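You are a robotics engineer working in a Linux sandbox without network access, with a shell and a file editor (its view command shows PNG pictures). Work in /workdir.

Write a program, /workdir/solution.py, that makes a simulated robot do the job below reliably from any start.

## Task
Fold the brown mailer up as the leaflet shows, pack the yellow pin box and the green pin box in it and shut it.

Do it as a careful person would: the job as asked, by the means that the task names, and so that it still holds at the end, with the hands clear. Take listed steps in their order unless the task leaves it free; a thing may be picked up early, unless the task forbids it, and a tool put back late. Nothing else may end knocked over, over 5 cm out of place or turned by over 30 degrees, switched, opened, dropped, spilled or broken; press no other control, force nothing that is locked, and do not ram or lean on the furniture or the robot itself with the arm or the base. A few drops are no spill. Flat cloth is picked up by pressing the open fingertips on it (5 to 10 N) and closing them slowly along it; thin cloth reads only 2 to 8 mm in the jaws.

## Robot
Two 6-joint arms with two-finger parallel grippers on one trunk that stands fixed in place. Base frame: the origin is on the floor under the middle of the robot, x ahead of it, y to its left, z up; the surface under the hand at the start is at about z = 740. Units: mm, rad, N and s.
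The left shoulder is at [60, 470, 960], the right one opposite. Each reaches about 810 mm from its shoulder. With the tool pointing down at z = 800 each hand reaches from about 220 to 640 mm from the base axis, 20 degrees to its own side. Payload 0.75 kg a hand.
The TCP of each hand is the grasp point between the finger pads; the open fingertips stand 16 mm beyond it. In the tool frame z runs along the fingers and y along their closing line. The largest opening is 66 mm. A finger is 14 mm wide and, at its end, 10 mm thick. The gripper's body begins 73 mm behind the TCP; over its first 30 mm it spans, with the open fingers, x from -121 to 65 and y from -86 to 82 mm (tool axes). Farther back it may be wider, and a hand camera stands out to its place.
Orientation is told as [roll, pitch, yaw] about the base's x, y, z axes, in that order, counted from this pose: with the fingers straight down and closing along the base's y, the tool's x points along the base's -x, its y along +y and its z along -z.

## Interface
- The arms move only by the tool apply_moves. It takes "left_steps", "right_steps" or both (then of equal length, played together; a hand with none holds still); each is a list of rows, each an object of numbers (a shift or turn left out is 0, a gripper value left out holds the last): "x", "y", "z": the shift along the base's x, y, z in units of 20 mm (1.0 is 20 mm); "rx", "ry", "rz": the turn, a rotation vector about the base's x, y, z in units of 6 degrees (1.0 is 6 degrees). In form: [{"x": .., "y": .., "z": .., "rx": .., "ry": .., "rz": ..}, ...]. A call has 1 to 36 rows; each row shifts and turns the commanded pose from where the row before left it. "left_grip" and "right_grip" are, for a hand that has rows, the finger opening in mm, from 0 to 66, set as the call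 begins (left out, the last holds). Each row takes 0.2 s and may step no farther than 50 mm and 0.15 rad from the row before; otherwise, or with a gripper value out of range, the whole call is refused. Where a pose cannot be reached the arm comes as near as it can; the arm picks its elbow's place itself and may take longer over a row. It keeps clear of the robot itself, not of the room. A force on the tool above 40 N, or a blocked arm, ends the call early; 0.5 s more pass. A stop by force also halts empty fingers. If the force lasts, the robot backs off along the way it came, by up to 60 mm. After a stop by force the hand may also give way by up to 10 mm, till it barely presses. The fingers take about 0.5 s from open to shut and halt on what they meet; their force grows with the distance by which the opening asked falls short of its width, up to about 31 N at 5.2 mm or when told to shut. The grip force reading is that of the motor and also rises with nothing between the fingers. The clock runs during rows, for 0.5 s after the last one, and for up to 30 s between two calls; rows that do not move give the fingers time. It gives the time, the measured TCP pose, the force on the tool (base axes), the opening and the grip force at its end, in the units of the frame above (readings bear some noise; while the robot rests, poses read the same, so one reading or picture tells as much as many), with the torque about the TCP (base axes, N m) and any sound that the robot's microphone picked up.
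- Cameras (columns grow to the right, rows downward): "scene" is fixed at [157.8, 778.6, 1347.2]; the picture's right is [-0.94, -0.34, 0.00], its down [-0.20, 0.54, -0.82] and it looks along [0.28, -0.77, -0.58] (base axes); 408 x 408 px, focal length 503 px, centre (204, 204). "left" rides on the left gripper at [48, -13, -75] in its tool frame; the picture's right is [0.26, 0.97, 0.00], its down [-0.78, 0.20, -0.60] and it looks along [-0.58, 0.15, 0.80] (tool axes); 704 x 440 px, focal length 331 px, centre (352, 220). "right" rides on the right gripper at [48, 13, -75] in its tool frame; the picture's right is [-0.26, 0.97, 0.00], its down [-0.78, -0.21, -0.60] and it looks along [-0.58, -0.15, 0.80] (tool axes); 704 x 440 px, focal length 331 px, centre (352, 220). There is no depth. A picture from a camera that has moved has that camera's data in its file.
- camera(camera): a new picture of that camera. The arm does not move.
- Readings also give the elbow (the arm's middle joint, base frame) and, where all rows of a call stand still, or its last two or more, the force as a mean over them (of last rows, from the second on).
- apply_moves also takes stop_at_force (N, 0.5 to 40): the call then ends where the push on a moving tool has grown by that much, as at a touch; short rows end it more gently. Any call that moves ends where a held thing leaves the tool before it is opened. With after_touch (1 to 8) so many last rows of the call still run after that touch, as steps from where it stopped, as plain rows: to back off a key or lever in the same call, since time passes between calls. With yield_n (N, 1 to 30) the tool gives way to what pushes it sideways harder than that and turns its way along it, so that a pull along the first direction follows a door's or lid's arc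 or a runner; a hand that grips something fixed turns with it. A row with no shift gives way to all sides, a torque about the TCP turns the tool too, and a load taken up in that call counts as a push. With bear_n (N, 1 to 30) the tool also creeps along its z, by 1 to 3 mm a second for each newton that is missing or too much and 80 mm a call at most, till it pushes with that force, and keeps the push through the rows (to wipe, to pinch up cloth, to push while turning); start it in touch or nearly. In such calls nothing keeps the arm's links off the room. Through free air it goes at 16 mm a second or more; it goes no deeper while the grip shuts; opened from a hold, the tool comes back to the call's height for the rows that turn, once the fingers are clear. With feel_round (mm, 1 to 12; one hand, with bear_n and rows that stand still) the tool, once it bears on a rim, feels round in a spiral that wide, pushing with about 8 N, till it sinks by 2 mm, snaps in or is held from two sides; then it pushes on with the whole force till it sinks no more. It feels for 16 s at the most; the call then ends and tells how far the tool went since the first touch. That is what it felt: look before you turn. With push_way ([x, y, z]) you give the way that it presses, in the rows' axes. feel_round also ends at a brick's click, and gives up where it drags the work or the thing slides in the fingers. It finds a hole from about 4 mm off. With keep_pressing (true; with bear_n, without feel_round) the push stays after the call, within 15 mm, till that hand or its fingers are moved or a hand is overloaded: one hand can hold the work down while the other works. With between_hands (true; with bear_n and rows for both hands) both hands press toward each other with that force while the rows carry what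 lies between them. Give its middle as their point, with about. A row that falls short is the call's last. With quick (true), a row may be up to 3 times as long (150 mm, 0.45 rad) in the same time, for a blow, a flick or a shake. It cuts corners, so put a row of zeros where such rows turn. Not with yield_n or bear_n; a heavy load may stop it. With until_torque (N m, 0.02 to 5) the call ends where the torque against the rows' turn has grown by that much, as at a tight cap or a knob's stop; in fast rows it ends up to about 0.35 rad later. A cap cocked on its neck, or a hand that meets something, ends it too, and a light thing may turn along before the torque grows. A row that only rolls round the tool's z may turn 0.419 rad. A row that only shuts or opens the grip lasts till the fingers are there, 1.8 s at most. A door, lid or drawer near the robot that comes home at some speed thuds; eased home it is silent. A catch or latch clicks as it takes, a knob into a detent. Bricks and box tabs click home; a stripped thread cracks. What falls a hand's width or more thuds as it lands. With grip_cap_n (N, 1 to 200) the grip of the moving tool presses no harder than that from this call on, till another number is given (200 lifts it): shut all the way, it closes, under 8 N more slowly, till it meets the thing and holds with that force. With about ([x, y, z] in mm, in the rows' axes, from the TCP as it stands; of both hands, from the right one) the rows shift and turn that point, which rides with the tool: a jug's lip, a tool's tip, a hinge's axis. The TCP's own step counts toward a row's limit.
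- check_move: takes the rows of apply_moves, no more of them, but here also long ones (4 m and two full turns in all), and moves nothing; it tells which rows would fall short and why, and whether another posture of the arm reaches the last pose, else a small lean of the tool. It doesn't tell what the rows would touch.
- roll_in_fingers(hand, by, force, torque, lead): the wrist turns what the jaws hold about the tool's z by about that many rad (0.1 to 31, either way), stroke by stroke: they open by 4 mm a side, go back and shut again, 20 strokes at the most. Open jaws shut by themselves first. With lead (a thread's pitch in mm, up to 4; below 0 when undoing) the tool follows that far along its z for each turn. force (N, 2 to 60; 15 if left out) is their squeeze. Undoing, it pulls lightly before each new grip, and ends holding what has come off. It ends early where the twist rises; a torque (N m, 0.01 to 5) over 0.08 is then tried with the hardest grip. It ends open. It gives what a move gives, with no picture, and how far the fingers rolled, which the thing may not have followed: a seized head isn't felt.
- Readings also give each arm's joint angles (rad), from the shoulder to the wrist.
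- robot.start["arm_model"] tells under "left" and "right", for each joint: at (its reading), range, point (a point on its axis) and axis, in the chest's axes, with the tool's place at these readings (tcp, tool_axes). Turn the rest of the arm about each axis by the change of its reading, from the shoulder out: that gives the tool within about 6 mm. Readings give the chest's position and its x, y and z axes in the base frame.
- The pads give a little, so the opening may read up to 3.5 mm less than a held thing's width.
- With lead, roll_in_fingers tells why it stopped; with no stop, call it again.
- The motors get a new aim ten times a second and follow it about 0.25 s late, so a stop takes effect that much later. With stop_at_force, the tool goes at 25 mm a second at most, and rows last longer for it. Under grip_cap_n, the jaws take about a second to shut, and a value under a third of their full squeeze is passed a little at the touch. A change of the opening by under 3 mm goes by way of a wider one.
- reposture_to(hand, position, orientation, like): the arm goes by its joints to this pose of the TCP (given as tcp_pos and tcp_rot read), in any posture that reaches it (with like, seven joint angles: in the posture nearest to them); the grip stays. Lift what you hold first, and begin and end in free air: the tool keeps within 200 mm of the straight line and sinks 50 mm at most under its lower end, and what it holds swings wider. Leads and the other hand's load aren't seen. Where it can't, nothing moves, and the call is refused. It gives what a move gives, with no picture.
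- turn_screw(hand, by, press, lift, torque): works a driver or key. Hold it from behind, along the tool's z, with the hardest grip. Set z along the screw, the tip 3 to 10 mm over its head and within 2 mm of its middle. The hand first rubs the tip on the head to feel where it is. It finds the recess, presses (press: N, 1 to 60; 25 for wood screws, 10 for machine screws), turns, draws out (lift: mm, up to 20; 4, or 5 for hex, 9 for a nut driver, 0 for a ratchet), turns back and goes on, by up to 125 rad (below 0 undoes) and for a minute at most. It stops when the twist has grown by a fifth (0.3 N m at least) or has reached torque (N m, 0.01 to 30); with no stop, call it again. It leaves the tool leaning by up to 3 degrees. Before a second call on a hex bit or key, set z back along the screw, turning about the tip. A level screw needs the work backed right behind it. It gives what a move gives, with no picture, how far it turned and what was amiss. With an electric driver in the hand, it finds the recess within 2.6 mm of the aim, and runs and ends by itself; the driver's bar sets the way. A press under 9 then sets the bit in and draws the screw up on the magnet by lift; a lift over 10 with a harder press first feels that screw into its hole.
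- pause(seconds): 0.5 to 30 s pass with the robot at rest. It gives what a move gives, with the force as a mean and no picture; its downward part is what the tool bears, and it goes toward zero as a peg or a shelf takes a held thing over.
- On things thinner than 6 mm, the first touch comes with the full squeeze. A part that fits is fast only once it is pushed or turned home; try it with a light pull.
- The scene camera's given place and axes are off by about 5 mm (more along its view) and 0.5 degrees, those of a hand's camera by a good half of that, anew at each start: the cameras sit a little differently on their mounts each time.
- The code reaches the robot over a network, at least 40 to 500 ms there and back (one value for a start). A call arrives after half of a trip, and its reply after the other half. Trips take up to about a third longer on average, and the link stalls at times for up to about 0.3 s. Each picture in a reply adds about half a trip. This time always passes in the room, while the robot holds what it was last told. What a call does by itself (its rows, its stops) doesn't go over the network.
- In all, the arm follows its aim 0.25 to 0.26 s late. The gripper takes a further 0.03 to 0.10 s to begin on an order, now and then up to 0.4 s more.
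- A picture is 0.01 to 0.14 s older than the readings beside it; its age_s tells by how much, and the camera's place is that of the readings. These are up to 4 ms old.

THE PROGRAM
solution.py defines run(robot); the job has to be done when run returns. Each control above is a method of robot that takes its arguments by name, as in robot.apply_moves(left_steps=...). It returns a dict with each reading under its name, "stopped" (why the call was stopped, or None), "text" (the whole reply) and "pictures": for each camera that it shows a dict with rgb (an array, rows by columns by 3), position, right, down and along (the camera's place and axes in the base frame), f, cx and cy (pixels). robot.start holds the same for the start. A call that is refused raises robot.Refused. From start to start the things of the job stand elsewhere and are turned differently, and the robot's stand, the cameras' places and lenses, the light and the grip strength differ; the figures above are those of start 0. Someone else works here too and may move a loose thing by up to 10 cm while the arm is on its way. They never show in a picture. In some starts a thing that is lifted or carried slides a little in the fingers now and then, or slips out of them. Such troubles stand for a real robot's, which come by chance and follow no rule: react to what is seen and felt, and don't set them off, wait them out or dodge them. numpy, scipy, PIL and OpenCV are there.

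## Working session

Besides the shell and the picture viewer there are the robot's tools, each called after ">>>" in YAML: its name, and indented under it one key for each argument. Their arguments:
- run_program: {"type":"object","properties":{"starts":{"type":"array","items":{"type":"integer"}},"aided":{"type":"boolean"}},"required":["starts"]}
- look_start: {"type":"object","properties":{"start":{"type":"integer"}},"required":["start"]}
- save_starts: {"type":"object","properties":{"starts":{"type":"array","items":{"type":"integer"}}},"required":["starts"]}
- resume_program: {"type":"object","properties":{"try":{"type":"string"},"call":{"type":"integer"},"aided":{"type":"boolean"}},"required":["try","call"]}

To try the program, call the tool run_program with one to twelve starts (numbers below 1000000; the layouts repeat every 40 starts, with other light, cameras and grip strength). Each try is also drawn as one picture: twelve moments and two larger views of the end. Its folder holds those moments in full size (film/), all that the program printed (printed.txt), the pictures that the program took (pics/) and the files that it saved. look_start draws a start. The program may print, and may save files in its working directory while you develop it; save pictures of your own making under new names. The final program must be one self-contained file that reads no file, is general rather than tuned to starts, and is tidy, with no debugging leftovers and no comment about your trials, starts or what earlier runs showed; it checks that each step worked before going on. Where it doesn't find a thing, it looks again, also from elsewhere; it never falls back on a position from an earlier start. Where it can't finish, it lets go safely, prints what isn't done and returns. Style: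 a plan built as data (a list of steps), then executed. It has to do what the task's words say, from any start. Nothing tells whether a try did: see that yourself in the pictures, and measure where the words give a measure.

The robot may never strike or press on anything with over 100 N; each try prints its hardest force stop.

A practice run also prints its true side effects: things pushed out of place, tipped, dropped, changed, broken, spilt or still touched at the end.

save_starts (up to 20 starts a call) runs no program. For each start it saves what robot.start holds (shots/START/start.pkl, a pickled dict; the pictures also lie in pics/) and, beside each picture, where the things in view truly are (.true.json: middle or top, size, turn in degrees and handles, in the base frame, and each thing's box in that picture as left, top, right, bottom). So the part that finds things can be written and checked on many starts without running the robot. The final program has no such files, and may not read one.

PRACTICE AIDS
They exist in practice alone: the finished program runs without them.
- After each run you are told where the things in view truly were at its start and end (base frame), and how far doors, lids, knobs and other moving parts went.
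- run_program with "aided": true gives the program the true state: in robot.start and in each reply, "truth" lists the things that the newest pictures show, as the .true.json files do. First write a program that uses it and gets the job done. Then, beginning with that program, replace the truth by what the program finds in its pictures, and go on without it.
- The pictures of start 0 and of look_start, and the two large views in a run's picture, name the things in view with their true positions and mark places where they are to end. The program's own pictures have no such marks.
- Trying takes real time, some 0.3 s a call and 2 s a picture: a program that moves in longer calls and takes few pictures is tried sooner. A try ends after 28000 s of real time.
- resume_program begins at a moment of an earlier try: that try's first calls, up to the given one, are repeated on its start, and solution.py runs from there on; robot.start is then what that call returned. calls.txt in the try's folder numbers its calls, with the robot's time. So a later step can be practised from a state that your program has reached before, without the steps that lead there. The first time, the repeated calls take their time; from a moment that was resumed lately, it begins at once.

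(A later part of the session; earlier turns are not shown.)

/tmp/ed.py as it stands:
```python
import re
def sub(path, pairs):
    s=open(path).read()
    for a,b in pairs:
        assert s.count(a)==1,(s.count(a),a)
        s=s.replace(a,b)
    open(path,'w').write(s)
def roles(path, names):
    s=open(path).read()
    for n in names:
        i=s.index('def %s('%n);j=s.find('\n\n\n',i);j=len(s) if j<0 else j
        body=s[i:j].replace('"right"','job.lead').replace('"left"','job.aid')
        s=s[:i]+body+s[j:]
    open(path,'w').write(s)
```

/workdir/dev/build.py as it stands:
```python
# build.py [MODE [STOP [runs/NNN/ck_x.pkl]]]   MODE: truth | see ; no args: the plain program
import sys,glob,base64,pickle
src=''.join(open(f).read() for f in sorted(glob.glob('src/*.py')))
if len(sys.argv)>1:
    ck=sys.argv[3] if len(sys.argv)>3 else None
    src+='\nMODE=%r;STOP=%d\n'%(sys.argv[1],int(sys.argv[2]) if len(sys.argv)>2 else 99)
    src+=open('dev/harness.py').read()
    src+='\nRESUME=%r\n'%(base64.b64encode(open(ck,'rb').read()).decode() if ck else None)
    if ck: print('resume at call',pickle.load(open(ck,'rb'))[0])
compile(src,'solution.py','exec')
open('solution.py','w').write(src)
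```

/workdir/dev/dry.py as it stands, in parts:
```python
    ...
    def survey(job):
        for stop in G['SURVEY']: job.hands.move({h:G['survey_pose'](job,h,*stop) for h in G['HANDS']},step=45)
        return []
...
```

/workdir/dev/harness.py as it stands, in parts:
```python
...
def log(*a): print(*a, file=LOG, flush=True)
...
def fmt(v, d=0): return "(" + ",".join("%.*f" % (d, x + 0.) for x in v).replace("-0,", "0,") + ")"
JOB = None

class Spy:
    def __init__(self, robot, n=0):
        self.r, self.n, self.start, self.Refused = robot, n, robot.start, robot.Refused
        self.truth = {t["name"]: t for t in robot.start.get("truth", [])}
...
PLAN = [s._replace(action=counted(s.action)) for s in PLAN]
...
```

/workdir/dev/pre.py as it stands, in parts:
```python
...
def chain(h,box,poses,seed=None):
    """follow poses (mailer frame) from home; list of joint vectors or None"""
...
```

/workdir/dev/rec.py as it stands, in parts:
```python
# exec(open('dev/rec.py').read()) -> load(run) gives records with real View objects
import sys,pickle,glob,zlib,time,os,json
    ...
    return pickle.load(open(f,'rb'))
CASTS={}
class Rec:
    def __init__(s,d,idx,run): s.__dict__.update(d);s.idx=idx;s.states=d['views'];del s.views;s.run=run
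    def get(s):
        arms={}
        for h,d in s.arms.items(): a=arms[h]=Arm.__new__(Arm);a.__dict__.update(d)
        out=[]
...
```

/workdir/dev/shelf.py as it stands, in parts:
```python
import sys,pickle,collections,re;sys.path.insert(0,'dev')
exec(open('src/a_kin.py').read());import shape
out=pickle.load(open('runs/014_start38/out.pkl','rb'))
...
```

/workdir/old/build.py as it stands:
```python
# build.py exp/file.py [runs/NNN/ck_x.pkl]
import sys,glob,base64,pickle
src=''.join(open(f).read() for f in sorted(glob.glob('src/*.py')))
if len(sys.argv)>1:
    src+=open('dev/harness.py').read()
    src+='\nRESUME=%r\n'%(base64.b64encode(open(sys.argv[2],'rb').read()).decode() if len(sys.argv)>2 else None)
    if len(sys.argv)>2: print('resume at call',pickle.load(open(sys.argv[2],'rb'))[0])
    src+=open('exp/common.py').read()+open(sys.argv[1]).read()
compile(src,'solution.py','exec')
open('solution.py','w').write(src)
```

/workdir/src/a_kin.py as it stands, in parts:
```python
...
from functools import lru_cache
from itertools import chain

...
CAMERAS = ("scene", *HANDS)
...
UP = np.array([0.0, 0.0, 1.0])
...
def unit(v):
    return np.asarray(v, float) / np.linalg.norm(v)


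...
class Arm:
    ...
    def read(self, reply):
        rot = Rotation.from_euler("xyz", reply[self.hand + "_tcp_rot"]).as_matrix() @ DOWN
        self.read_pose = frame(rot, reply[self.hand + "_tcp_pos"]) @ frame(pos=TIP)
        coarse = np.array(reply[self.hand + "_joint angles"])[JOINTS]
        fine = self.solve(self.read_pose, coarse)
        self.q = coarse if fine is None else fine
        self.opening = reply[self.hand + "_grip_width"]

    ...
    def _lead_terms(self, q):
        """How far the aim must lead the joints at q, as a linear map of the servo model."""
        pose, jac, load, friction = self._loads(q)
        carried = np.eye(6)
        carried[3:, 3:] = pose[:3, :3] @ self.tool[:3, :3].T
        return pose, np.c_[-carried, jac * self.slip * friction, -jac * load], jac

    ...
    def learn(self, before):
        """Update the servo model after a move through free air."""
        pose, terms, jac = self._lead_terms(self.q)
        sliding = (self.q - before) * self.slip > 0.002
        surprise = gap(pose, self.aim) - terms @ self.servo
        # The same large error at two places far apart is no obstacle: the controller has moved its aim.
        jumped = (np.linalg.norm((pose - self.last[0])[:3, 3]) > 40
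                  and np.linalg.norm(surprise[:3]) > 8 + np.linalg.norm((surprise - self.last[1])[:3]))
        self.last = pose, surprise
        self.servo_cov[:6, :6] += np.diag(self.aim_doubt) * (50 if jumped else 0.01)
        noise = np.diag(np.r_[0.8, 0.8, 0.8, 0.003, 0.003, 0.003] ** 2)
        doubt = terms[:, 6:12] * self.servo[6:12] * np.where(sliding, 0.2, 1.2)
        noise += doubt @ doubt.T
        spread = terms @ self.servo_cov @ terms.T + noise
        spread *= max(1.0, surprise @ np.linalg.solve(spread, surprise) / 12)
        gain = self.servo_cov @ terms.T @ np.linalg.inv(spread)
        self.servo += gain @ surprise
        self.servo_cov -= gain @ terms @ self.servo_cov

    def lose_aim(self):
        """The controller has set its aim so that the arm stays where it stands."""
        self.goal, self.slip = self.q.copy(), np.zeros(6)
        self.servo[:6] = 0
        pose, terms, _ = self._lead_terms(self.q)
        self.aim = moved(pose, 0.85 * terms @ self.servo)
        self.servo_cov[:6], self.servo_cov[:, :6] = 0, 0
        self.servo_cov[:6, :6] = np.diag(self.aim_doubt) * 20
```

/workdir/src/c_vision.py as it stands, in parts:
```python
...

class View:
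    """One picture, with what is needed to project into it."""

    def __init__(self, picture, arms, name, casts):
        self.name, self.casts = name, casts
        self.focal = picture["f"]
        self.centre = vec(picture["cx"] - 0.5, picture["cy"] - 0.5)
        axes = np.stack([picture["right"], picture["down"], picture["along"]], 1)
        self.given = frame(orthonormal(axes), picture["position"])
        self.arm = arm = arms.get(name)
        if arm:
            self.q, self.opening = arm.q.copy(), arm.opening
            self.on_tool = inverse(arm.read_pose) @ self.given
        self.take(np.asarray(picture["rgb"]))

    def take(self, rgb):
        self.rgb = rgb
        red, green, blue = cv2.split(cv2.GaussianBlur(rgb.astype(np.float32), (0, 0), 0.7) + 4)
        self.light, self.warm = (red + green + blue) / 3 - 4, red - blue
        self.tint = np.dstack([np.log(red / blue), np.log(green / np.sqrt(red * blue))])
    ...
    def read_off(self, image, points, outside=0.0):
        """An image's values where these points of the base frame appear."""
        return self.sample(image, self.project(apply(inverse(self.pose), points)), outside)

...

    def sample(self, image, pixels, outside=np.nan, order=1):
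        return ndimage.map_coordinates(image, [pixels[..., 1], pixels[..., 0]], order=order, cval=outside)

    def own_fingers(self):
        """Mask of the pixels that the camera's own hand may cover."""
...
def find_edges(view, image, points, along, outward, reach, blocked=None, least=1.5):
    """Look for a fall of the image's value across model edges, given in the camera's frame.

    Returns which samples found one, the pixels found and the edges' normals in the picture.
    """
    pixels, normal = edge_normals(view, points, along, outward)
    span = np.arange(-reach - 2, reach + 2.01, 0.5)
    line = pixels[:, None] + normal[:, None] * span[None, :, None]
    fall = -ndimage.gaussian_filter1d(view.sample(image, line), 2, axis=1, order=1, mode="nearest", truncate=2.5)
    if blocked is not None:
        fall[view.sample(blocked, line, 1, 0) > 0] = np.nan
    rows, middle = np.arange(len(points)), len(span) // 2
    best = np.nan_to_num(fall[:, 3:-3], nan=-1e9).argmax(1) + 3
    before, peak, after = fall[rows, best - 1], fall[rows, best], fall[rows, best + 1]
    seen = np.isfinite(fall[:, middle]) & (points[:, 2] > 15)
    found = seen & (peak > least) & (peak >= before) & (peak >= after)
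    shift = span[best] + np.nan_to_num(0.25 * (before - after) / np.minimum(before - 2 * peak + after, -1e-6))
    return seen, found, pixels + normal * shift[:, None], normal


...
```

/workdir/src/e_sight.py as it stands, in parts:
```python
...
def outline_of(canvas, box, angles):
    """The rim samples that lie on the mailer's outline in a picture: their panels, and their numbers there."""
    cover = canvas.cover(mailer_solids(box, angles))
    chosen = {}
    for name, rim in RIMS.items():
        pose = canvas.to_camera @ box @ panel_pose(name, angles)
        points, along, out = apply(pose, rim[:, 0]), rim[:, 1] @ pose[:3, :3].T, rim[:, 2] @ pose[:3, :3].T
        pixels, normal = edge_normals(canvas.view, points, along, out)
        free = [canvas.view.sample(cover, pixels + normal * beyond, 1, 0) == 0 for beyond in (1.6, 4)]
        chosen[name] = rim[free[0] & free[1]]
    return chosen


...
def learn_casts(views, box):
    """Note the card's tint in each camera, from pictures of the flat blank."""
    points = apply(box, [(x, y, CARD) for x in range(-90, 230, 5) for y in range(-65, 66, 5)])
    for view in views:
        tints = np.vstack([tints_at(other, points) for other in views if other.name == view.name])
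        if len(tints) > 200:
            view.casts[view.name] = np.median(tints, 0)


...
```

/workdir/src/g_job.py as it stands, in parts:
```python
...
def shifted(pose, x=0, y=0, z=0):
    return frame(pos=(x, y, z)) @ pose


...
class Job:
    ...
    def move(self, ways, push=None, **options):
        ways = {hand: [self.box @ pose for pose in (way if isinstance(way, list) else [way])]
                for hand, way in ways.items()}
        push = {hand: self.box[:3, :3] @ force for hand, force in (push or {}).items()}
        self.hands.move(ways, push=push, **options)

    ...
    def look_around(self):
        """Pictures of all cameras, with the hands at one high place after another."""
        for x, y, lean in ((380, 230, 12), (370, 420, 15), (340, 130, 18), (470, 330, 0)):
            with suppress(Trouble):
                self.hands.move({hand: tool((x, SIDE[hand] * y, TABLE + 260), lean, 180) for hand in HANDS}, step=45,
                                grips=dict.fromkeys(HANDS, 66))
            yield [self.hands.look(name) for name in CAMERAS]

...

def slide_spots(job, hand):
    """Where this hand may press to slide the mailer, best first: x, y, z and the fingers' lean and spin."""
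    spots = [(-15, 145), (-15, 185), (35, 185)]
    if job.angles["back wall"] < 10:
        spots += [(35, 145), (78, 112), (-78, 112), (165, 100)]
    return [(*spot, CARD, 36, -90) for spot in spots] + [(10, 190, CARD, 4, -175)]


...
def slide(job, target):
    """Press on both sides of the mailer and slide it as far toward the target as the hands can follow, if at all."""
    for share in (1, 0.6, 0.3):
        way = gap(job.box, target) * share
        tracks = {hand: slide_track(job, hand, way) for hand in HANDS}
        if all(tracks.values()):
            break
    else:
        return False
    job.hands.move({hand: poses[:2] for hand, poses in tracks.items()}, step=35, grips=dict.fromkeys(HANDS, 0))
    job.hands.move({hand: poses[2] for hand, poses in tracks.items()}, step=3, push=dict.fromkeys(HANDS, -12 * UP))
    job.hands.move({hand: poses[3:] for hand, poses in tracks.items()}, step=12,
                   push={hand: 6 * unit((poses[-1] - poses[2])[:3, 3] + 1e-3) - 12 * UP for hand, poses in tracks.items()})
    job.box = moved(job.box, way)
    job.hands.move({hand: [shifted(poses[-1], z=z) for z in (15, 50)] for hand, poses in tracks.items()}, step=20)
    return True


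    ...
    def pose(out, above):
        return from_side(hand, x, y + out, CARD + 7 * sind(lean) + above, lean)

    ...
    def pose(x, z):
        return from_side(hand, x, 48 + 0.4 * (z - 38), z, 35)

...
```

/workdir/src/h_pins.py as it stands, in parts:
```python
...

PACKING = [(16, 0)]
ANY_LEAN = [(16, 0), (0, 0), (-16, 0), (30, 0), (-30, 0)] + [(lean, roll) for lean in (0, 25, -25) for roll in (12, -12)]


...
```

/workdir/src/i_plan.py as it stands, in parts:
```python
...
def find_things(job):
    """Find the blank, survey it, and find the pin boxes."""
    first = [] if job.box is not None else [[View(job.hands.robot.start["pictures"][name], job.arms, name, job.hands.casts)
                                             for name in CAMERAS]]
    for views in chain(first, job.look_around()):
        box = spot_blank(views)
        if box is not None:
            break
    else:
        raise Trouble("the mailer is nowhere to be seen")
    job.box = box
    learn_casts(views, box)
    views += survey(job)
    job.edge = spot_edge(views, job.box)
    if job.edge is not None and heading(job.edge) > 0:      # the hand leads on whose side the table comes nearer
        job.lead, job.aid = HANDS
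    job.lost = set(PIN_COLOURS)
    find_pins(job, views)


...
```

View /workdir/runs/067_start14/film.png

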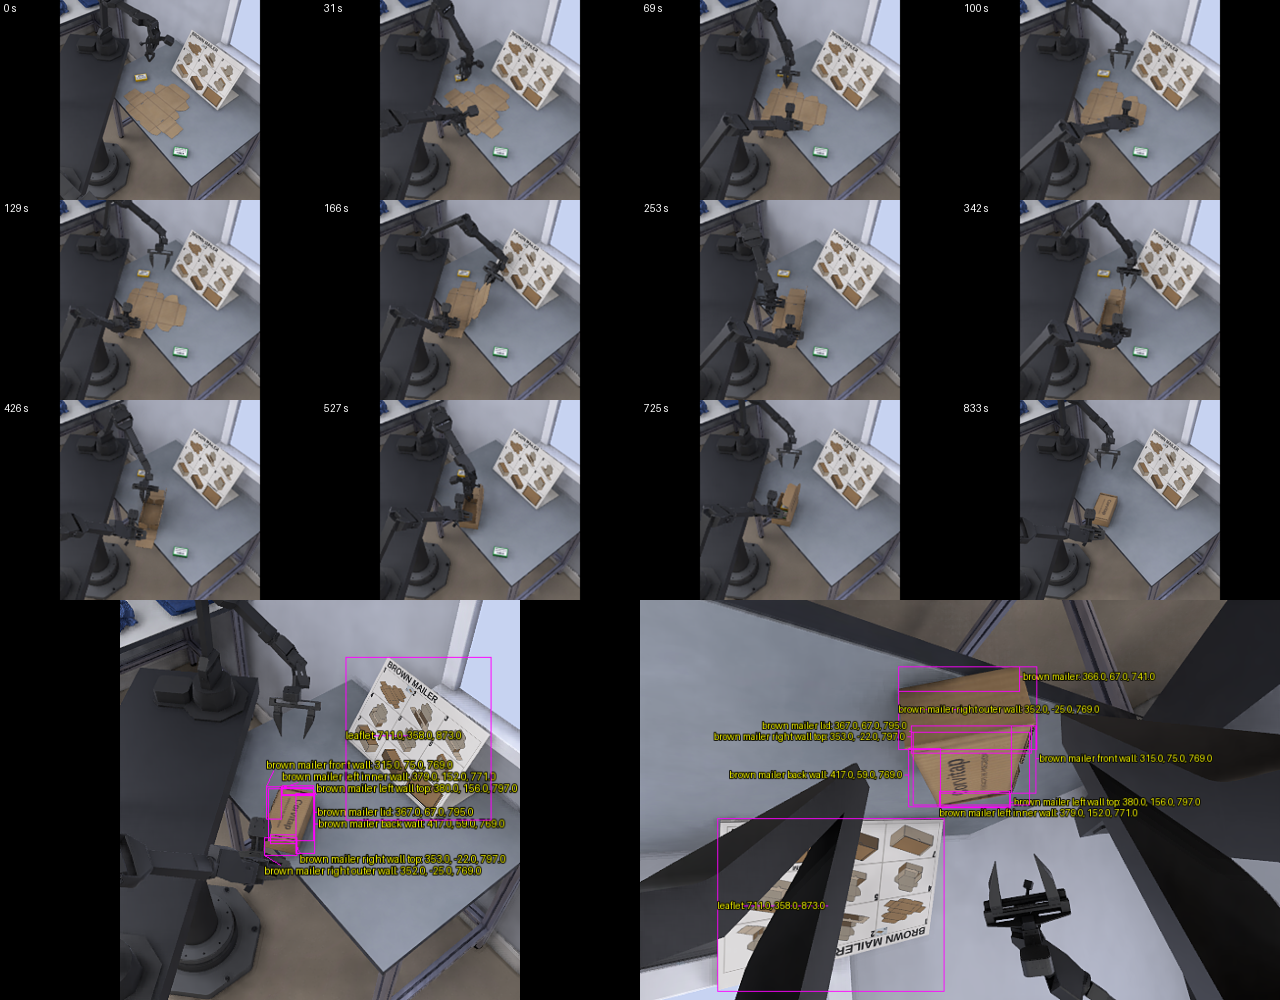

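```bash
cd /workdir && cat > /tmp/e1.py <<'E'
exec(open('/tmp/ed.py').read())
sub('src/a_kin.py',[('import re\n','''"""Folds a flat mailer blank into a box, packs two pin boxes in it and shuts it.

PLAN, at the end of this file, lists the steps. A jointed model of the mailer is fitted to the hand cameras' pictures
after each of them, and a step is taken up again until it is seen to be done. Lengths are in mm and forces in N;
angles are in degrees, except for the arms' joints and in rotation vectors.
"""

import re
''')])
sub('src/c_vision.py',[('''        self.take(np.asarray(picture["rgb"]))

    def take(self, rgb):
        self.rgb = rgb
        red, green, blue = cv2.split(cv2.GaussianBlur(rgb.astype(np.float32), (0, 0), 0.7) + 4)
''','''        red, green, blue = cv2.split(cv2.GaussianBlur(np.asarray(picture["rgb"], np.float32), (0, 0), 0.7) + 4)
''')])
s=open('dev/harness.py').read()
s=s.replace('JOB = None\n','''JOB = None
_init = View.__init__
def _keep(self, picture, *a): _init(self, picture, *a); self.rgb = np.asarray(picture["rgb"])
View.__init__ = _keep
''',1);open('dev/harness.py','w').write(s)
s=open('dev/rec.py').read()
s=s.replace('CASTS={}\n','''CASTS={}
def _take(self,rgb):
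    self.rgb=rgb;red,green,blue=cv2.split(cv2.GaussianBlur(rgb.astype(np.float32),(0,0),0.7)+4)
    self.light,self.warm=(red+green+blue)/3-4,red-blue;self.tint=np.dstack([np.log(red/blue),np.log(green/np.sqrt(red*blue))])
View.take=_take
''',1);open('dev/rec.py','w').write(s)
E
python /tmp/e1.py; python dev/build.py; awk 'length>120{print FILENAME": "FNR": "$0}' src/*.py; python -m pyflakes solution.py 2>&1 | head; python - <<'E'
import ast,collections
s=open('/workdir/solution.py').read();t=ast.parse(s)
names=collections.Counter(n.id for n in ast.walk(t) if isinstance(n,ast.Name) and isinstance(n.ctx,ast.Load));names.update(n.attr for n in ast.walk(t) if isinstance(n,ast.Attribute) and isinstance(n.ctx,ast.Load))
for n in ast.walk(t):
    if isinstance(n,(ast.FunctionDef,ast.ClassDef)) and not names[n.name]: print('unused',n.name)
    if isinstance(n,ast.FunctionDef):
        used={m.id for m in ast.walk(n) if isinstance(m,ast.Name) and isinstance(m.ctx,ast.Load)}
        for a in n.args.args:
            if a.arg not in used: print('arg',n.name,a.arg)
        for m in ast.walk(n):
            if isinstance(m,ast.Name) and isinstance(m.ctx,ast.Store) and m.id not in used and m.id!='_': print('var',n.name,m.id)
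    if isinstance(n,ast.Attribute) and isinstance(n.ctx,ast.Store) and not names[n.attr]: print('attr',n.attr)
for n in t.body:
    if isinstance(n,ast.Assign):
        for m in ast.walk(n.targets[0]):
            if isinstance(m,ast.Name) and not names[m.id]: print('const',m.id)
E
```

```text
src/e_sight.py: 102:             along, out = (np.vstack([rim[:, j] @ poses[name][:3, :3].T for name, rim in chosen.items()]) for j in (1, 2))
src/g_job.py: 166:                    push={hand: 6 * unit((poses[-1] - poses[2])[:3, 3] + 1e-3) - 12 * UP for hand, poses in tracks.items()})
src/h_pins.py: 76: ANY_LEAN = [(16, 0), (0, 0), (-16, 0), (30, 0), (-30, 0)] + [(lean, roll) for lean in (0, 25, -25) for roll in (12, -12)]
src/h_pins.py: 123:     floor = 16 if inside and abs(inside[0]) < 17 else 0       # on top of the other, if that has come to lie in the middle
src/i_plan.py: 52:     first = [] if job.box is not None else [[View(job.hands.robot.start["pictures"][name], job.arms, name, job.hands.casts)
src/i_plan.py: 75:                 job.hands.move({hand: shifted(arm.pose, z=job.box[2, 3] + 6 - arm.pose[2, 3])}, step=4, stop_at_force=15)
python3.13: No module named pyflakes
arg slide_spots hand
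unused run
unused __init__
var learn jac
unused __init__
unused __init__
arg sample self
unused __init__
unused __init__
```

```bash
cd /workdir && cat > /tmp/e1.py <<'E'
exec(open('/tmp/ed.py').read())
sub('src/a_kin.py',[('''        pose, terms, jac = self._lead_terms(self.q)
        sliding''','''        pose, terms, _ = self._lead_terms(self.q)
        sliding''')])
sub('src/c_vision.py',[('''    def sample(self, image, pixels, outside=np.nan, order=1):
        return ndimage.map_coordinates(image, [pixels[..., 1], pixels[..., 0]], order=order, cval=outside)

''',''),('''class View:''','''def sample(image, pixels, outside=np.nan, order=1):
    return ndimage.map_coordinates(image, [pixels[..., 1], pixels[..., 0]], order=order, cval=outside)


class View:'''),('self.sample(','sample('),('view.sample(image','sample(image'),('view.sample(blocked','sample(blocked')])
sub('src/e_sight.py',[('canvas.view.sample(','sample('),
('''            along, out = (np.vstack([rim[:, j] @ poses[name][:3, :3].T for name, rim in chosen.items()]) for j in (1, 2))
''','''            _, along, out = np.vstack([rim @ poses[name][:3, :3].T for name, rim in chosen.items()]).swapaxes(0, 1)
''')])
sub('src/g_job.py',[('''def slide_spots(job, hand):
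    """Where this hand may''','''def slide_spots(job):
    """Where a hand may'''),('slide_spots(job, hand):','slide_spots(job):'),
('''    job.hands.move({hand: poses[3:] for hand, poses in tracks.items()}, step=12,
                   push={hand: 6 * unit((poses[-1] - poses[2])[:3, 3] + 1e-3) - 12 * UP for hand, poses in tracks.items()})
''','''    push = {hand: 6 * unit((poses[-1] - poses[2])[:3, 3] + 1e-3) - 12 * UP for hand, poses in tracks.items()}
    job.hands.move({hand: poses[3:] for hand, poses in tracks.items()}, step=12, push=push)
''')])
sub('src/h_pins.py',[('''PACKING = [(16, 0)]
ANY_LEAN = [(16, 0), (0, 0), (-16, 0), (30, 0), (-30, 0)] + [(lean, roll) for lean in (0, 25, -25) for roll in (12, -12)]
''','''PACKING = [(16, 0)]     # the fingers' lean along a pin box and their roll across it
ANY_LEAN = [*PACKING, (0, 0), (-16, 0), (30, 0), (-30, 0), *product((0, 25, -25), (12, -12))]
'''),
('''       # on top of the other, if that has come to lie in the middle''','''      # on top of the other, if that lies in the middle''')])
sub('src/a_kin.py',[('import chain','import chain, product')])
sub('src/i_plan.py',[('''    first = [] if job.box is not None else [[View(job.hands.robot.start["pictures"][name], job.arms, name, job.hands.casts)
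                                             for name in CAMERAS]]
    for views in chain(first, job.look_around()):
''','''    at_hand = [job.hands.first_views] if job.box is None else []
    for views in chain(at_hand, job.look_around()):
'''),('''    views += survey(job)
''','''    views = views + survey(job)
'''),
('''            with suppress(Trouble):
                job.hands.move({hand: shifted(arm.pose, z=job.box[2, 3] + 6 - arm.pose[2, 3])}, step=4, stop_at_force=15)
''','''            down = shifted(arm.pose, z=job.box[2, 3] + 6 - arm.pose[2, 3])
            with suppress(Trouble):
                job.hands.move({hand: down}, step=4, stop_at_force=15)
''')])
sub('src/b_hands.py',[('''each camera

''','''each camera
        self.first_views = [View(robot.start["pictures"][name], self.arms, name, self.casts) for name in CAMERAS]

''')])
E
python /tmp/e1.py; awk 'length>120{print FILENAME": "FNR": "$0}' src/*.py; python dev/dry.py $(seq 0 39) | cut -c1-210
```

```text
Still running in the background as job /tmp/bash_jobs.1000/695bec97dd2b (pid 1621).
```

```bash
cd /workdir && cat /tmp/bash_jobs.1000/695bec97dd2b/std* | cut -c1-170; python dev/build.py see
```

```text
0 ok t104 n48 parkg[ 312. -280.] 
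1 ok t87 n39 
2 ok t130 n57 parky[312. 290.] parkg[ 312. -280.] 
3 ok t125 n57 parky[312. 350.] parkg[ 312. -280.] 
4 ok t109 n48 parky[312. 240.] 
5 ok t115 n48 parky[312. 240.] 
6 ok t107 n48 parkg[ 312. -280.] 
7 ok t109 n49 parkg[ 312. -280.] 
8 ok t122 n53 parky[312. 240.] 
9 ok t93 n40 
10 ok t106 n48 parkg[ 312. -280.] 
11 ok t104 n48 parkg[ 312. -280.] 
12 ok t107 n48 parky[312. 280.] 
13 ok t124 n57 parky[312. 300.] parkg[ 312. -280.] 
14 ok t609 n279 parky[312. 370.] {'press_down:1114': {'r j1': 0}, 'press_down:1115': {'r j1': 0}, 'press_down:1113': {'r shelf': -1}, 'lift_off:1122': {'r shelf': -1}, 'f
15 ok t90 n40 
16 ok t103 n48 parky[312. 240.] 
17 ok t109 n48 parky[312. 240.] 
18 ok t102 n48 parkg[ 312. -280.] 
19 ok t127 n57 parky[312. 240.] parkg[ 312. -280.] 
20 ok t107 n48 parky[312. 240.] 
21 ok t85 n39 
22 ok t110 n48 parky[312. 240.] 
23 ok t115 n49 parkg[ 312. -280.] 
24 ok t107 n48 parky[312. 240.] 
25 ok t109 n48 parky[312. 240.] 
26 ok t115 n49 parky[312. 240.] {'pick:1590': {'l shelf': -2}, 'pick:1591': {'l shelf': -6}, 'park:1629': {'l shelf': -4}}
27 ok t106 n48 parky[312. 240.] 
28 ok t101 n48 parkg[ 312. -290.] {'slide:1069': {'r shelf': -1}, 'slide:1070': {'r shelf': -1}}
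29 ok t121 n57 parky[312. 240.] parkg[ 312. -310.] 
30 ok t109 n49 parky[312. 240.] 
31 ok t113 n48 parky[312. 240.] 
32 ok t128 n57 parky[312. 250.] parkg[ 312. -280.] 
33 ok t107 n48 parky[312. 240.] 
34 ok t108 n49 parkg[ 312. -300.] 
35 ok t105 n48 parkg[ 312. -300.] 
36 ok t113 n48 parky[312. 240.] 
37 ok t114 n48 parky[312. 240.] 
38 ok t130 n57 parky[312. 270.] parkg[ 312. -280.] 
39 ok t115 n49 parky[312. 240.] 
```

>>> run_program:
  starts: [17,18,19,20,21,23,25,26,27,28]
  aided: true

```text
start 17: the program ran to its end; ended at 712 s after 403 calls; force stops 0; side effects: none; picture: runs/068_start17/film.png
truly, at the start (base frame, mm): brown mailer middle [355.0, -75.0, 741.0], turned -110.0 degrees; yellow pin box middle [539.0, 105.0, 748.0], turned -177.0 degrees; brown mailer inside top [358.0, -76.0, 743.0], turned -110.0 degrees; green pin box middle [437.0, -357.0, 748.0], turned 136.0 degrees; brown mailer right back ear middle [389.0, -207.0, 741.0], turned to 0.0 degrees (shut 90.0, open 0.0); brown mailer right wall top middle [303.0, -218.0, 741.0], turned to -0.0 degrees (shut 90.0, open 0.0); brown mailer right outer wall middle [313.0, -189.0, 741.0], turned to -0.0 degrees (shut 90.0, open 0.0); brown mailer right inner wall middle [293.0, -246.0, 741.0], turned to -0.0 degrees (shut 90.0, open 0.0); brown mailer right lid wing middle [468.0, -224.0, 741.0], turned to 0.0 degrees (shut 90.0, open 0.0); brown mailer right front ear middle [243.0, -154.0, 741.0], turned to -0.0 degrees (shut 90.0, open 0.0); brown mailer back wall middle [429.0, -102.0, 741.0], turned to -0.0 degrees (shut 90.0, open 0.0); brown mailer lid middle [502.0, -128.0, 741.0], turned to -0.0 degrees (shut 90.0, open 0.0); brown mailer front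 wall middle [281.0, -48.0, 741.0], turned to 0.0 degrees (shut 90.0, open 0.0); brown mailer left front ear middle [320.0, 57.0, 741.0], turned to -0.0 degrees (shut 90.0, open 0.0); brown mailer tuck flap middle [571.0, -154.0, 741.0], turned to -0.0 degrees (shut 90.0, open 0.0); brown mailer left outer wall middle [396.0, 39.0, 741.0], turned to -0.0 degrees (shut 90.0, open 0.0)
truly, at the end (base frame, mm): brown mailer middle [347.0, -13.0, 741.0], turned -86.0 degrees; brown mailer right wall top middle [353.0, -103.0, 797.0], turned to 79.9 degrees (shut 90.0, open 0.0); brown mailer left wall top middle [340.0, 77.0, 797.0], turned to 80.4 degrees (shut 90.0, open 0.0); brown mailer right outer wall middle [354.0, -106.0, 769.0], turned to 89.6 degrees (shut 90.0, open 0.0); brown mailer right inner wall middle [353.0, -99.0, 771.0], turned to 99.3 degrees (shut 90.0, open 0.0); brown mailer left outer wall middle [340.0, 80.0, 769.0], turned to 89.6 degrees (shut 90.0, open 0.0); brown mailer left inner wall middle [341.0, 73.0, 771.0], turned to 98.7 degrees (shut 90.0, open 0.0); brown mailer left lid wing middle [342.0, 66.0, 775.0], turned to 99.4 degrees (shut 90.0, open 0.0); brown mailer lid middle [347.0, -13.0, 795.0], turned to 90.2 degrees (shut 90.0, open 0.0); brown mailer tuck flap middle [298.0, -17.0, 770.0], turned to 89.4 degrees (shut 90.0, open 0.0); brown mailer front wall middle [295.0, -17.0, 769.0], turned to 89.0 degrees (shut 90.0, open 0.0); brown mailer back wall middle [398.0, -9.0, 769.0], turned to 91.4 degrees (shut 90.0, open 0.0); leaflet middle [715.0, -135.0, 873.0], turned -91.0 degrees
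truly, parts that move: brown mailer right back ear turns from 90 (shut) to 0 (open) degrees: 0 at the start, -32.8 to 172 on the way, 89.5 at the end; brown mailer right wall top turns from 90 (shut) to 0 (open) degrees: -0 at the start, -0 to 99 on the way, 79.9 at the end; brown mailer right outer wall turns from 90 (shut) to 0 (open) degrees: -0 at the start, -0.1 to 90.5 on the way, 89.6 at the end; brown mailer right inner wall turns from 90 (shut) to 0 (open) degrees: -0 at the start, -0 to 114.6 on the way, 99.3 at the end; brown mailer right lid wing turns from 90 (shut) to 0 (open) degrees: 0 at the start, -30.9 to 172 on the way, 99.6 at the end; brown mailer right front ear turns from 90 (shut) to 0 (open) degrees: -0 at the start, -28 to 172 on the way, 89.4 at the end; brown mailer back wall turns from 90 (shut) to 0 (open) degrees: -0 at the start, -0 to 148.8 on the way, 91.4 at the end; brown mailer lid turns from 90 (shut) to 0 (open) degrees: -0 at the start, -12.1 to 90.2 on the way, 90.2 at the end
DONE

start 18: the program ran to its end; ended at 791 s after 410 calls; force stops 0; side effects: none; picture: runs/068_start18/film.png
truly, at the start (base frame, mm): brown mailer middle [360.0, 20.0, 741.0], turned -94.0 degrees; yellow pin box middle [376.0, 303.0, 748.0], turned -162.0 degrees; brown mailer inside top [364.0, 20.0, 743.0], turned -94.0 degrees; green pin box middle [511.0, -268.0, 748.0], turned -114.0 degrees; brown mailer left front ear middle [291.0, 138.0, 741.0], turned to -0.0 degrees (shut 90.0, open 0.0); brown mailer left outer wall middle [369.0, 141.0, 741.0], turned to -0.0 degrees (shut 90.0, open 0.0); brown mailer left wall top middle [372.0, 172.0, 741.0], turned to -0.0 degrees (shut 90.0, open 0.0); brown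 mailer left inner wall middle [374.0, 202.0, 741.0], turned to -0.0 degrees (shut 90.0, open 0.0); brown mailer right inner wall middle [347.0, -161.0, 741.0], turned to -0.0 degrees (shut 90.0, open 0.0); brown mailer right wall top middle [349.0, -131.0, 741.0], turned to -0.0 degrees (shut 90.0, open 0.0); brown mailer left back ear middle [446.0, 127.0, 741.0], turned to 0.0 degrees (shut 90.0, open 0.0); brown mailer right outer wall middle [351.0, -100.0, 741.0], turned to -0.0 degrees (shut 90.0, open 0.0); brown mailer front wall middle [282.0, 26.0, 741.0], turned to 0.0 degrees (shut 90.0, open 0.0); brown mailer right front ear middle [274.0, -86.0, 741.0], turned to -0.0 degrees (shut 90.0, open 0.0); brown mailer right back ear middle [429.0, -97.0, 741.0], turned to 0.0 degrees (shut 90.0, open 0.0); brown mailer back wall middle [439.0, 15.0, 741.0], turned to -0.0 degrees (shut 90.0, open 0.0)
truly, at the end (base frame, mm): brown mailer middle [354.0, -11.0, 741.0], turned -90.0 degrees; brown mailer right wall top middle [353.0, -101.0, 797.0], turned to 79.4 degrees (shut 90.0, open 0.0); brown mailer left wall top middle [354.0, 79.0, 797.0], turned to 79.9 degrees (shut 90.0, open 0.0); brown mailer right outer wall middle [353.0, -105.0, 769.0], turned to 89.6 degrees (shut 90.0, open 0.0); brown mailer right front ear middle [321.0, -101.0, 770.0], turned to 89.4 degrees (shut 90.0, open 0.0); brown mailer right inner wall middle [353.0, -98.0, 771.0], turned to 99.7 degrees (shut 90.0, open 0.0); brown mailer left outer wall middle [354.0, 82.0, 769.0], turned to 89.6 degrees (shut 90.0, open 0.0); brown mailer left front ear middle [322.0, 79.0, 770.0], turned to 89.4 degrees (shut 90.0, open 0.0); brown mailer left inner wall middle [354.0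, 75.0, 771.0], turned to 99.2 degrees (shut 90.0, open 0.0); brown mailer lid middle [354.0, -11.0, 794.0], turned to 91.3 degrees (shut 90.0, open 0.0); brown mailer tuck flap middle [305.0, -11.0, 768.0], turned to 88.1 degrees (shut 90.0, open 0.0); brown mailer front wall middle [299.0, -11.0, 769.0], turned to 84.4 degrees (shut 90.0, open 0.0); brown mailer back wall middle [404.0, -11.0, 769.0], turned to 91.4 degrees (shut 90.0, open 0.0); leaflet middle [712.0, 113.0, 873.0], turned -90.0 degrees
truly, parts that move: brown mailer left front ear turns from 90 (shut) to 0 (open) degrees: -0 at the start, -48.5 to 172 on the way, 89.4 at the end; brown mailer left outer wall turns from 90 (shut) to 0 (open) degrees: -0 at the start, -0.1 to 90.5 on the way, 89.6 at the end; brown mailer left wall top turns from 90 (shut) to 0 (open) degrees: -0 at the start, -0 to 99.3 on the way, 79.9 at the end; brown mailer left inner wall turns from 90 (shut) to 0 (open) degrees: -0 at the start, -0 to 113.6 on the way, 99.2 at the end; brown mailer right inner wall turns from 90 (shut) to 0 (open) degrees: -0 at the start, -0 to 113.5 on the way, 99.7 at the end; brown mailer right wall top turns from 90 (shut) to 0 (open) degrees: -0 at the start, -0 to 98.7 on the way, 79.4 at the end; brown mailer left back ear turns from 90 (shut) to 0 (open) degrees: 0 at the start, -30 to 172 on the way, 89.5 at the end; brown mailer right outer wall turns from 90 (shut) to 0 (open) degrees: -0 at the start, -0.1 to 90.5 on the way, 89.6 at the end
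DONE

start 19: the program ran to its end; ended at 749 s after 435 calls; force stops 0; side effects: none; picture: runs/068_start19/film.png
truly, at the start (base frame, mm): brown mailer middle [349.0, -22.0, 741.0], turned -83.0 degrees; yellow pin box middle [451.0, 251.0, 748.0], turned 3.0 degrees; brown mailer inside top [353.0, -21.0, 743.0], turned -83.0 degrees; green pin box middle [361.0, -338.0, 748.0], turned -144.0 degrees; brown mailer left inner wall middle [326.0, 159.0, 741.0], turned to -0.0 degrees (shut 90.0, open 0.0); brown mailer left wall top middle [330.0, 129.0, 741.0], turned to -0.0 degrees (shut 90.0, open 0.0); brown mailer left outer wall middle [334.0, 98.0, 741.0], turned to -0.0 degrees (shut 90.0, open 0.0); brown mailer left back ear middle [412.0, 99.0, 741.0], turned to 0.0 degrees (shut 90.0, open 0.0); brown mailer left front ear middle [258.0, 80.0, 741.0], turned to -0.0 degrees (shut 90.0, open 0.0); brown mailer left lid wing middle [492.0, 99.0, 741.0], turned to 0.0 degrees (shut 90.0, open 0.0); brown mailer right front ear middle [286.0, -143.0, 741.0], turned to -0.0 degrees (shut 90.0, open 0.0); brown mailer right wall top middle [368.0, -172.0, 741.0], turned to -0.0 degrees (shut 90.0, open 0.0); brown mailer right outer wall middle [364.0, -142.0, 741.0], turned to -0.0 degrees (shut 90.0, open 0.0); brown mailer right inner wall middle [372.0, -202.0, 741.0], turned to -0.0 degrees (shut 90.0, open 0.0); brown mailer back wall middle [428.0, -12.0, 741.0], turned to -0.0 degrees (shut 90.0, open 0.0); brown mailer front wall middle [271.0, -31.0, 741.0], turned to 0.0 degrees (shut 90.0, open 0.0)
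truly, at the end (base frame, mm): brown mailer middle [345.0, -14.0, 741.0], turned -89.0 degrees; brown mailer right wall top middle [346.0, -104.0, 797.0], turned to 79.8 degrees (shut 90.0, open 0.0); brown mailer left wall top middle [343.0, 76.0, 797.0], turned to 79.0 degrees (shut 90.0, open 0.0); brown mailer right outer wall middle [346.0, -108.0, 769.0], turned to 89.6 degrees (shut 90.0, open 0.0); brown mailer left outer wall middle [343.0, 79.0, 769.0], turned to 89.6 degrees (shut 90.0, open 0.0); brown mailer right inner wall middle [346.0, -101.0, 771.0], turned to 99.3 degrees (shut 90.0, open 0.0); brown mailer left inner wall middle [344.0, 72.0, 771.0], turned to 100.1 degrees (shut 90.0, open 0.0); brown mailer right lid wing middle [346.0, -93.0, 776.0], turned to 99.4 degrees (shut 90.0, open 0.0); brown mailer lid middle [345.0, -14.0, 795.0], turned to 89.8 degrees (shut 90.0, open 0.0); brown mailer front wall middle [293.0, -15.0, 769.0], turned to 89.0 degrees (shut 90.0, open 0.0); brown mailer back wall middle [396.0, -13.0, 769.0], turned to 91.4 degrees (shut 90.0, open 0.0); leaflet middle [711.0, 20.0, 873.0], turned -90.0 degrees
truly, parts that move: brown mailer left inner wall turns from 90 (shut) to 0 (open) degrees: -0 at the start, -0 to 114.5 on the way, 100.1 at the end; brown mailer left wall top turns from 90 (shut) to 0 (open) degrees: -0 at the start, -0 to 90.2 on the way, 79 at the end; brown mailer left outer wall turns from 90 (shut) to 0 (open) degrees: -0 at the start, -0.1 to 90.5 on the way, 89.6 at the end; brown mailer left back ear turns from 90 (shut) to 0 (open) degrees: 0 at the start, -39.3 to 172 on the way, 89.5 at the end; brown mailer left front ear turns from 90 (shut) to 0 (open) degrees: -0 at the start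, -35 to 172 on the way, 89.4 at the end; brown mailer left lid wing turns from 90 (shut) to 0 (open) degrees: 0 at the start, -19.8 to 172 on the way, 99.2 at the end; brown mailer right front ear turns from 90 (shut) to 0 (open) degrees: -0 at the start, -17.4 to 172 on the way, 89.4 at the end; brown mailer right wall top turns from 90 (shut) to 0 (open) degrees: -0 at the start, -0 to 99.1 on the way, 79.8 at the end
DONE

start 20: the program ran to its end; ended at 831 s after 415 calls; force stops 0; side effects: none; picture: runs/068_start20/film.png
truly, at the start (base frame, mm): brown mailer middle [349.0, -162.0, 741.0], turned -97.0 degrees; yellow pin box middle [368.0, 169.0, 748.0], turned -80.0 degrees; brown mailer inside top [353.0, -163.0, 743.0], turned -97.0 degrees; green pin box middle [486.0, -493.0, 748.0], turned -118.0 degrees; brown mailer left front ear middle [286.0, -42.0, 741.0], turned to -0.0 degrees (shut 90.0, open 0.0); brown mailer left wall top middle [367.0, -12.0, 741.0], turned to -0.0 degrees (shut 90.0, open 0.0); brown mailer left inner wall middle [371.0, 18.0, 741.0], turned to -0.0 degrees (shut 90.0, open 0.0); brown mailer left outer wall middle [364.0, -42.0, 741.0], turned to -0.0 degrees (shut 90.0, open 0.0); brown mailer right inner wall middle [328.0, -343.0, 741.0], turned to -0.0 degrees (shut 90.0, open 0.0); brown mailer right back ear middle [413.0, -283.0, 741.0], turned to 0.0 degrees (shut 90.0, open 0.0); brown mailer right wall top middle [331.0, -313.0, 741.0], turned to -0.0 degrees (shut 90.0, open 0.0); brown mailer right lid wing middle [493.0, -282.0, 741.0], turned to 0.0 degrees (shut 90.0, open 0.0); brown mailer right outer wall middle [335.0, -283.0, 741.0], turned to -0.0 degrees (shut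 90.0, open 0.0); brown mailer front wall middle [271.0, -153.0, 741.0], turned to 0.0 degrees (shut 90.0, open 0.0); brown mailer left back ear middle [440.0, -60.0, 741.0], turned to 0.0 degrees (shut 90.0, open 0.0); brown mailer right front ear middle [259.0, -265.0, 741.0], turned to -0.0 degrees (shut 90.0, open 0.0)
truly, at the end (base frame, mm): brown mailer middle [364.0, -21.0, 741.0], turned -89.0 degrees; brown mailer right wall top middle [366.0, -111.0, 797.0], turned to 79.3 degrees (shut 90.0, open 0.0); brown mailer left wall top middle [362.0, 69.0, 797.0], turned to 79.9 degrees (shut 90.0, open 0.0); brown mailer right outer wall middle [366.0, -115.0, 769.0], turned to 89.6 degrees (shut 90.0, open 0.0); brown mailer right inner wall middle [366.0, -108.0, 771.0], turned to 99.8 degrees (shut 90.0, open 0.0); brown mailer left outer wall middle [362.0, 72.0, 769.0], turned to 89.6 degrees (shut 90.0, open 0.0); brown mailer left inner wall middle [362.0, 65.0, 771.0], turned to 99.2 degrees (shut 90.0, open 0.0); brown mailer lid middle [364.0, -21.0, 794.0], turned to 91.3 degrees (shut 90.0, open 0.0); brown mailer front wall middle [312.0, -22.0, 769.0], turned to 88.9 degrees (shut 90.0, open 0.0); brown mailer back wall middle [414.0, -20.0, 769.0], turned to 91.4 degrees (shut 90.0, open 0.0); leaflet middle [747.0, -108.0, 873.0], turned -87.0 degrees
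truly, parts that move: brown mailer left front ear turns from 90 (shut) to 0 (open) degrees: -0 at the start, -46.6 to 172 on the way, 89.5 at the end; brown mailer left wall top turns from 90 (shut) to 0 (open) degrees: -0 at the start, -0.3 to 99.3 on the way, 79.9 at the end; brown mailer left inner wall turns from 90 (shut) to 0 (open) degrees: -0 at the start, -0 to 113 on the way, 99.2 at the end; brown mailer left outer wall turns from 90 (shut) to 0 (open) degrees: -0 at the start, -0.1 to 90.5 on the way, 89.6 at the end; brown mailer right inner wall turns from 90 (shut) to 0 (open) degrees: -0 at the start, -0 to 115 on the way, 99.8 at the end; brown mailer right back ear turns from 90 (shut) to 0 (open) degrees: 0 at the start, -35.9 to 172 on the way, 89.5 at the end; brown mailer right wall top turns from 90 (shut) to 0 (open) degrees: -0 at the start, -0 to 99.3 on the way, 79.3 at the end; brown mailer right lid wing turns from 90 (shut) to 0 (open) degrees: 0 at the start, -32.5 to 172 on the way, 100.1 at the end
DONE

start 21: the program ran to its end; ended at 693 s after 391 calls; force stops 0; side effects: none; picture: runs/068_start21/film.png
truly, at the start (base frame, mm): brown mailer middle [290.0, -56.0, 741.0], turned -62.0 degrees; yellow pin box middle [281.0, 245.0, 748.0], turned -64.0 degrees; brown mailer inside top [294.0, -55.0, 743.0], turned -62.0 degrees; green pin box middle [356.0, -392.0, 748.0], turned 134.0 degrees; brown mailer left back ear middle [305.0, 79.0, 741.0], turned to 0.0 degrees (shut 90.0, open 0.0); brown mailer left lid wing middle [380.0, 108.0, 741.0], turned to 0.0 degrees (shut 90.0, open 0.0); brown mailer back wall middle [360.0, -19.0, 741.0], turned to -0.0 degrees (shut 90.0, open 0.0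); brown mailer lid middle [428.0, 18.0, 741.0], turned to -0.0 degrees (shut 90.0, open 0.0); brown mailer left outer wall middle [233.0, 50.0, 741.0], turned to -0.0 degrees (shut 90.0, open 0.0); brown mailer left wall top middle [218.0, 77.0, 741.0], turned to -0.0 degrees (shut 90.0, open 0.0); brown mailer right inner wall middle [377.0, -216.0, 741.0], turned to -0.0 degrees (shut 90.0, open 0.0); brown mailer left inner wall middle [204.0, 103.0, 741.0], turned to -0.0 degrees (shut 90.0, open 0.0); brown mailer right wall top middle [363.0, -190.0, 741.0], turned to -0.0 degrees (shut 90.0, open 0.0); brown mailer tuck flap middle [493.0, 53.0, 741.0], turned to -0.0 degrees (shut 90.0, open 0.0); brown mailer right outer wall middle [348.0, -163.0, 741.0], turned to -0.0 degrees (shut 90.0, open 0.0); brown mailer right front ear middle [276.0, -192.0, 741.0], turned to -0.0 degrees (shut 90.0, open 0.0)
truly, at the end (base frame, mm): brown mailer middle [342.0, -13.0, 741.0], turned -91.0 degrees; brown mailer left wall top middle [343.0, 77.0, 797.0], turned to 78.4 degrees (shut 90.0, open 0.0); brown mailer right wall top middle [341.0, -104.0, 797.0], turned to 79.2 degrees (shut 90.0, open 0.0); brown mailer left outer wall middle [343.0, 80.0, 769.0], turned to 89.6 degrees (shut 90.0, open 0.0); brown mailer right outer wall middle [340.0, -107.0, 769.0], turned to 89.6 degrees (shut 90.0, open 0.0); brown mailer left inner wall middle [343.0, 73.0, 771.0], turned to 100.7 degrees (shut 90.0, open 0.0); brown mailer right inner wall middle [341.0, -100.0, 771.0], turned to 100.0 degrees (shut 90.0, open 0.0); brown mailer lid middle [342.0, -13.0, 794.0], turned to 91.2 degrees (shut 90.0, open 0.0); brown mailer front wall middle [290.0, -13.0, 769.0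], turned to 88.9 degrees (shut 90.0, open 0.0); brown mailer back wall middle [392.0, -14.0, 769.0], turned to 91.4 degrees (shut 90.0, open 0.0); leaflet middle [706.0, -61.0, 873.0], turned -93.0 degrees
truly, parts that move: brown mailer left back ear turns from 90 (shut) to 0 (open) degrees: 0 at the start, -40.6 to 172 on the way, 89.5 at the end; brown mailer left lid wing turns from 90 (shut) to 0 (open) degrees: 0 at the start, -27.4 to 172 on the way, 99.6 at the end; brown mailer back wall turns from 90 (shut) to 0 (open) degrees: -0 at the start, -0 to 149.8 on the way, 91.4 at the end; brown mailer lid turns from 90 (shut) to 0 (open) degrees: -0 at the start, -17.2 to 91.3 on the way, 91.2 at the end; brown mailer left outer wall turns from 90 (shut) to 0 (open) degrees: -0 at the start, -0.1 to 90.5 on the way, 89.6 at the end; brown mailer left wall top turns from 90 (shut) to 0 (open) degrees: -0 at the start, -0 to 87.6 on the way, 78.4 at the end; brown mailer right inner wall turns from 90 (shut) to 0 (open) degrees: -0 at the start, -0 to 114.8 on the way, 100 at the end; brown mailer left inner wall turns from 90 (shut) to 0 (open) degrees: -0 at the start, -0 to 116.8 on the way, 100.7 at the end
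DONE

start 23: the program ran to its end; ended at 633 s after 359 calls; force stops 0; side effects: none; picture: runs/068_start23/film.png
truly, at the start (base frame, mm): brown mailer middle [302.0, 27.0, 741.0], turned -83.0 degrees; yellow pin box middle [272.0, 293.0, 748.0], turned -148.0 degrees; brown mailer inside top [306.0, 28.0, 743.0], turned -83.0 degrees; green pin box middle [377.0, -339.0, 748.0], turned -35.0 degrees; brown mailer right back ear middle [393.0, -75.0, 741.0], turned to 0.0 degrees (shut 90.0, open 0.0); brown mailer right inner wall middle [324.0, -153.0, 741.0], turned to -0.0 degrees (shut 90.0, open 0.0); brown mailer right wall top middle [321.0, -124.0, 741.0], turned to -0.0 degrees (shut 90.0, open 0.0); brown mailer right outer wall middle [317.0, -93.0, 741.0], turned to -0.0 degrees (shut 90.0, open 0.0); brown mailer right lid wing middle [470.0, -55.0, 741.0], turned to 0.0 degrees (shut 90.0, open 0.0); brown mailer left back ear middle [365.0, 148.0, 741.0], turned to 0.0 degrees (shut 90.0, open 0.0); brown mailer left outer wall middle [287.0, 147.0, 741.0], turned to -0.0 degrees (shut 90.0, open 0.0); brown mailer left wall top middle [284.0, 178.0, 741.0], turned to -0.0 degrees (shut 90.0, open 0.0); brown mailer back wall middle [381.0, 37.0, 741.0], turned to -0.0 degrees (shut 90.0, open 0.0); brown mailer right front ear middle [239.0, -94.0, 741.0], turned to -0.0 degrees (shut 90.0, open 0.0); brown mailer left inner wall middle [280.0, 208.0, 741.0], turned to -0.0 degrees (shut 90.0, open 0.0); brown mailer left lid wing middle [446.0, 147.0, 741.0], turned to 0.0 degrees (shut 90.0, open 0.0)
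truly, at the end (base frame, mm): brown mailer middle [355.0, -14.0, 741.0], turned -88.0 degrees; brown mailer left wall top middle [352.0, 76.0, 797.0], turned to 80.2 degrees (shut 90.0, open 0.0); brown mailer right wall top middle [358.0, -104.0, 797.0], turned to 80.3 degrees (shut 90.0, open 0.0); brown mailer left outer wall middle [352.0, 79.0, 769.0], turned to 89.6 degrees (shut 90.0, open 0.0); brown mailer right outer wall middle [358.0, -108.0, 769.0], turned to 89.6 degrees (shut 90.0, open 0.0); brown mailer left inner wall middle [353.0, 72.0, 771.0], turned to 98.9 degrees (shut 90.0, open 0.0); brown mailer right inner wall middle [358.0, -101.0, 771.0], turned to 98.8 degrees (shut 90.0, open 0.0); brown mailer right lid wing middle [358.0, -93.0, 776.0], turned to 99.5 degrees (shut 90.0, open 0.0); brown mailer lid middle [356.0, -14.0, 795.0], turned to 90.1 degrees (shut 90.0, open 0.0); brown mailer front wall middle [303.0, -16.0, 769.0], turned to 89.0 degrees (shut 90.0, open 0.0); brown mailer back wall middle [406.0, -13.0, 769.0], turned to 91.4 degrees (shut 90.0, open 0.0); leaflet middle [706.0, -18.0, 873.0], turned -89.0 degrees
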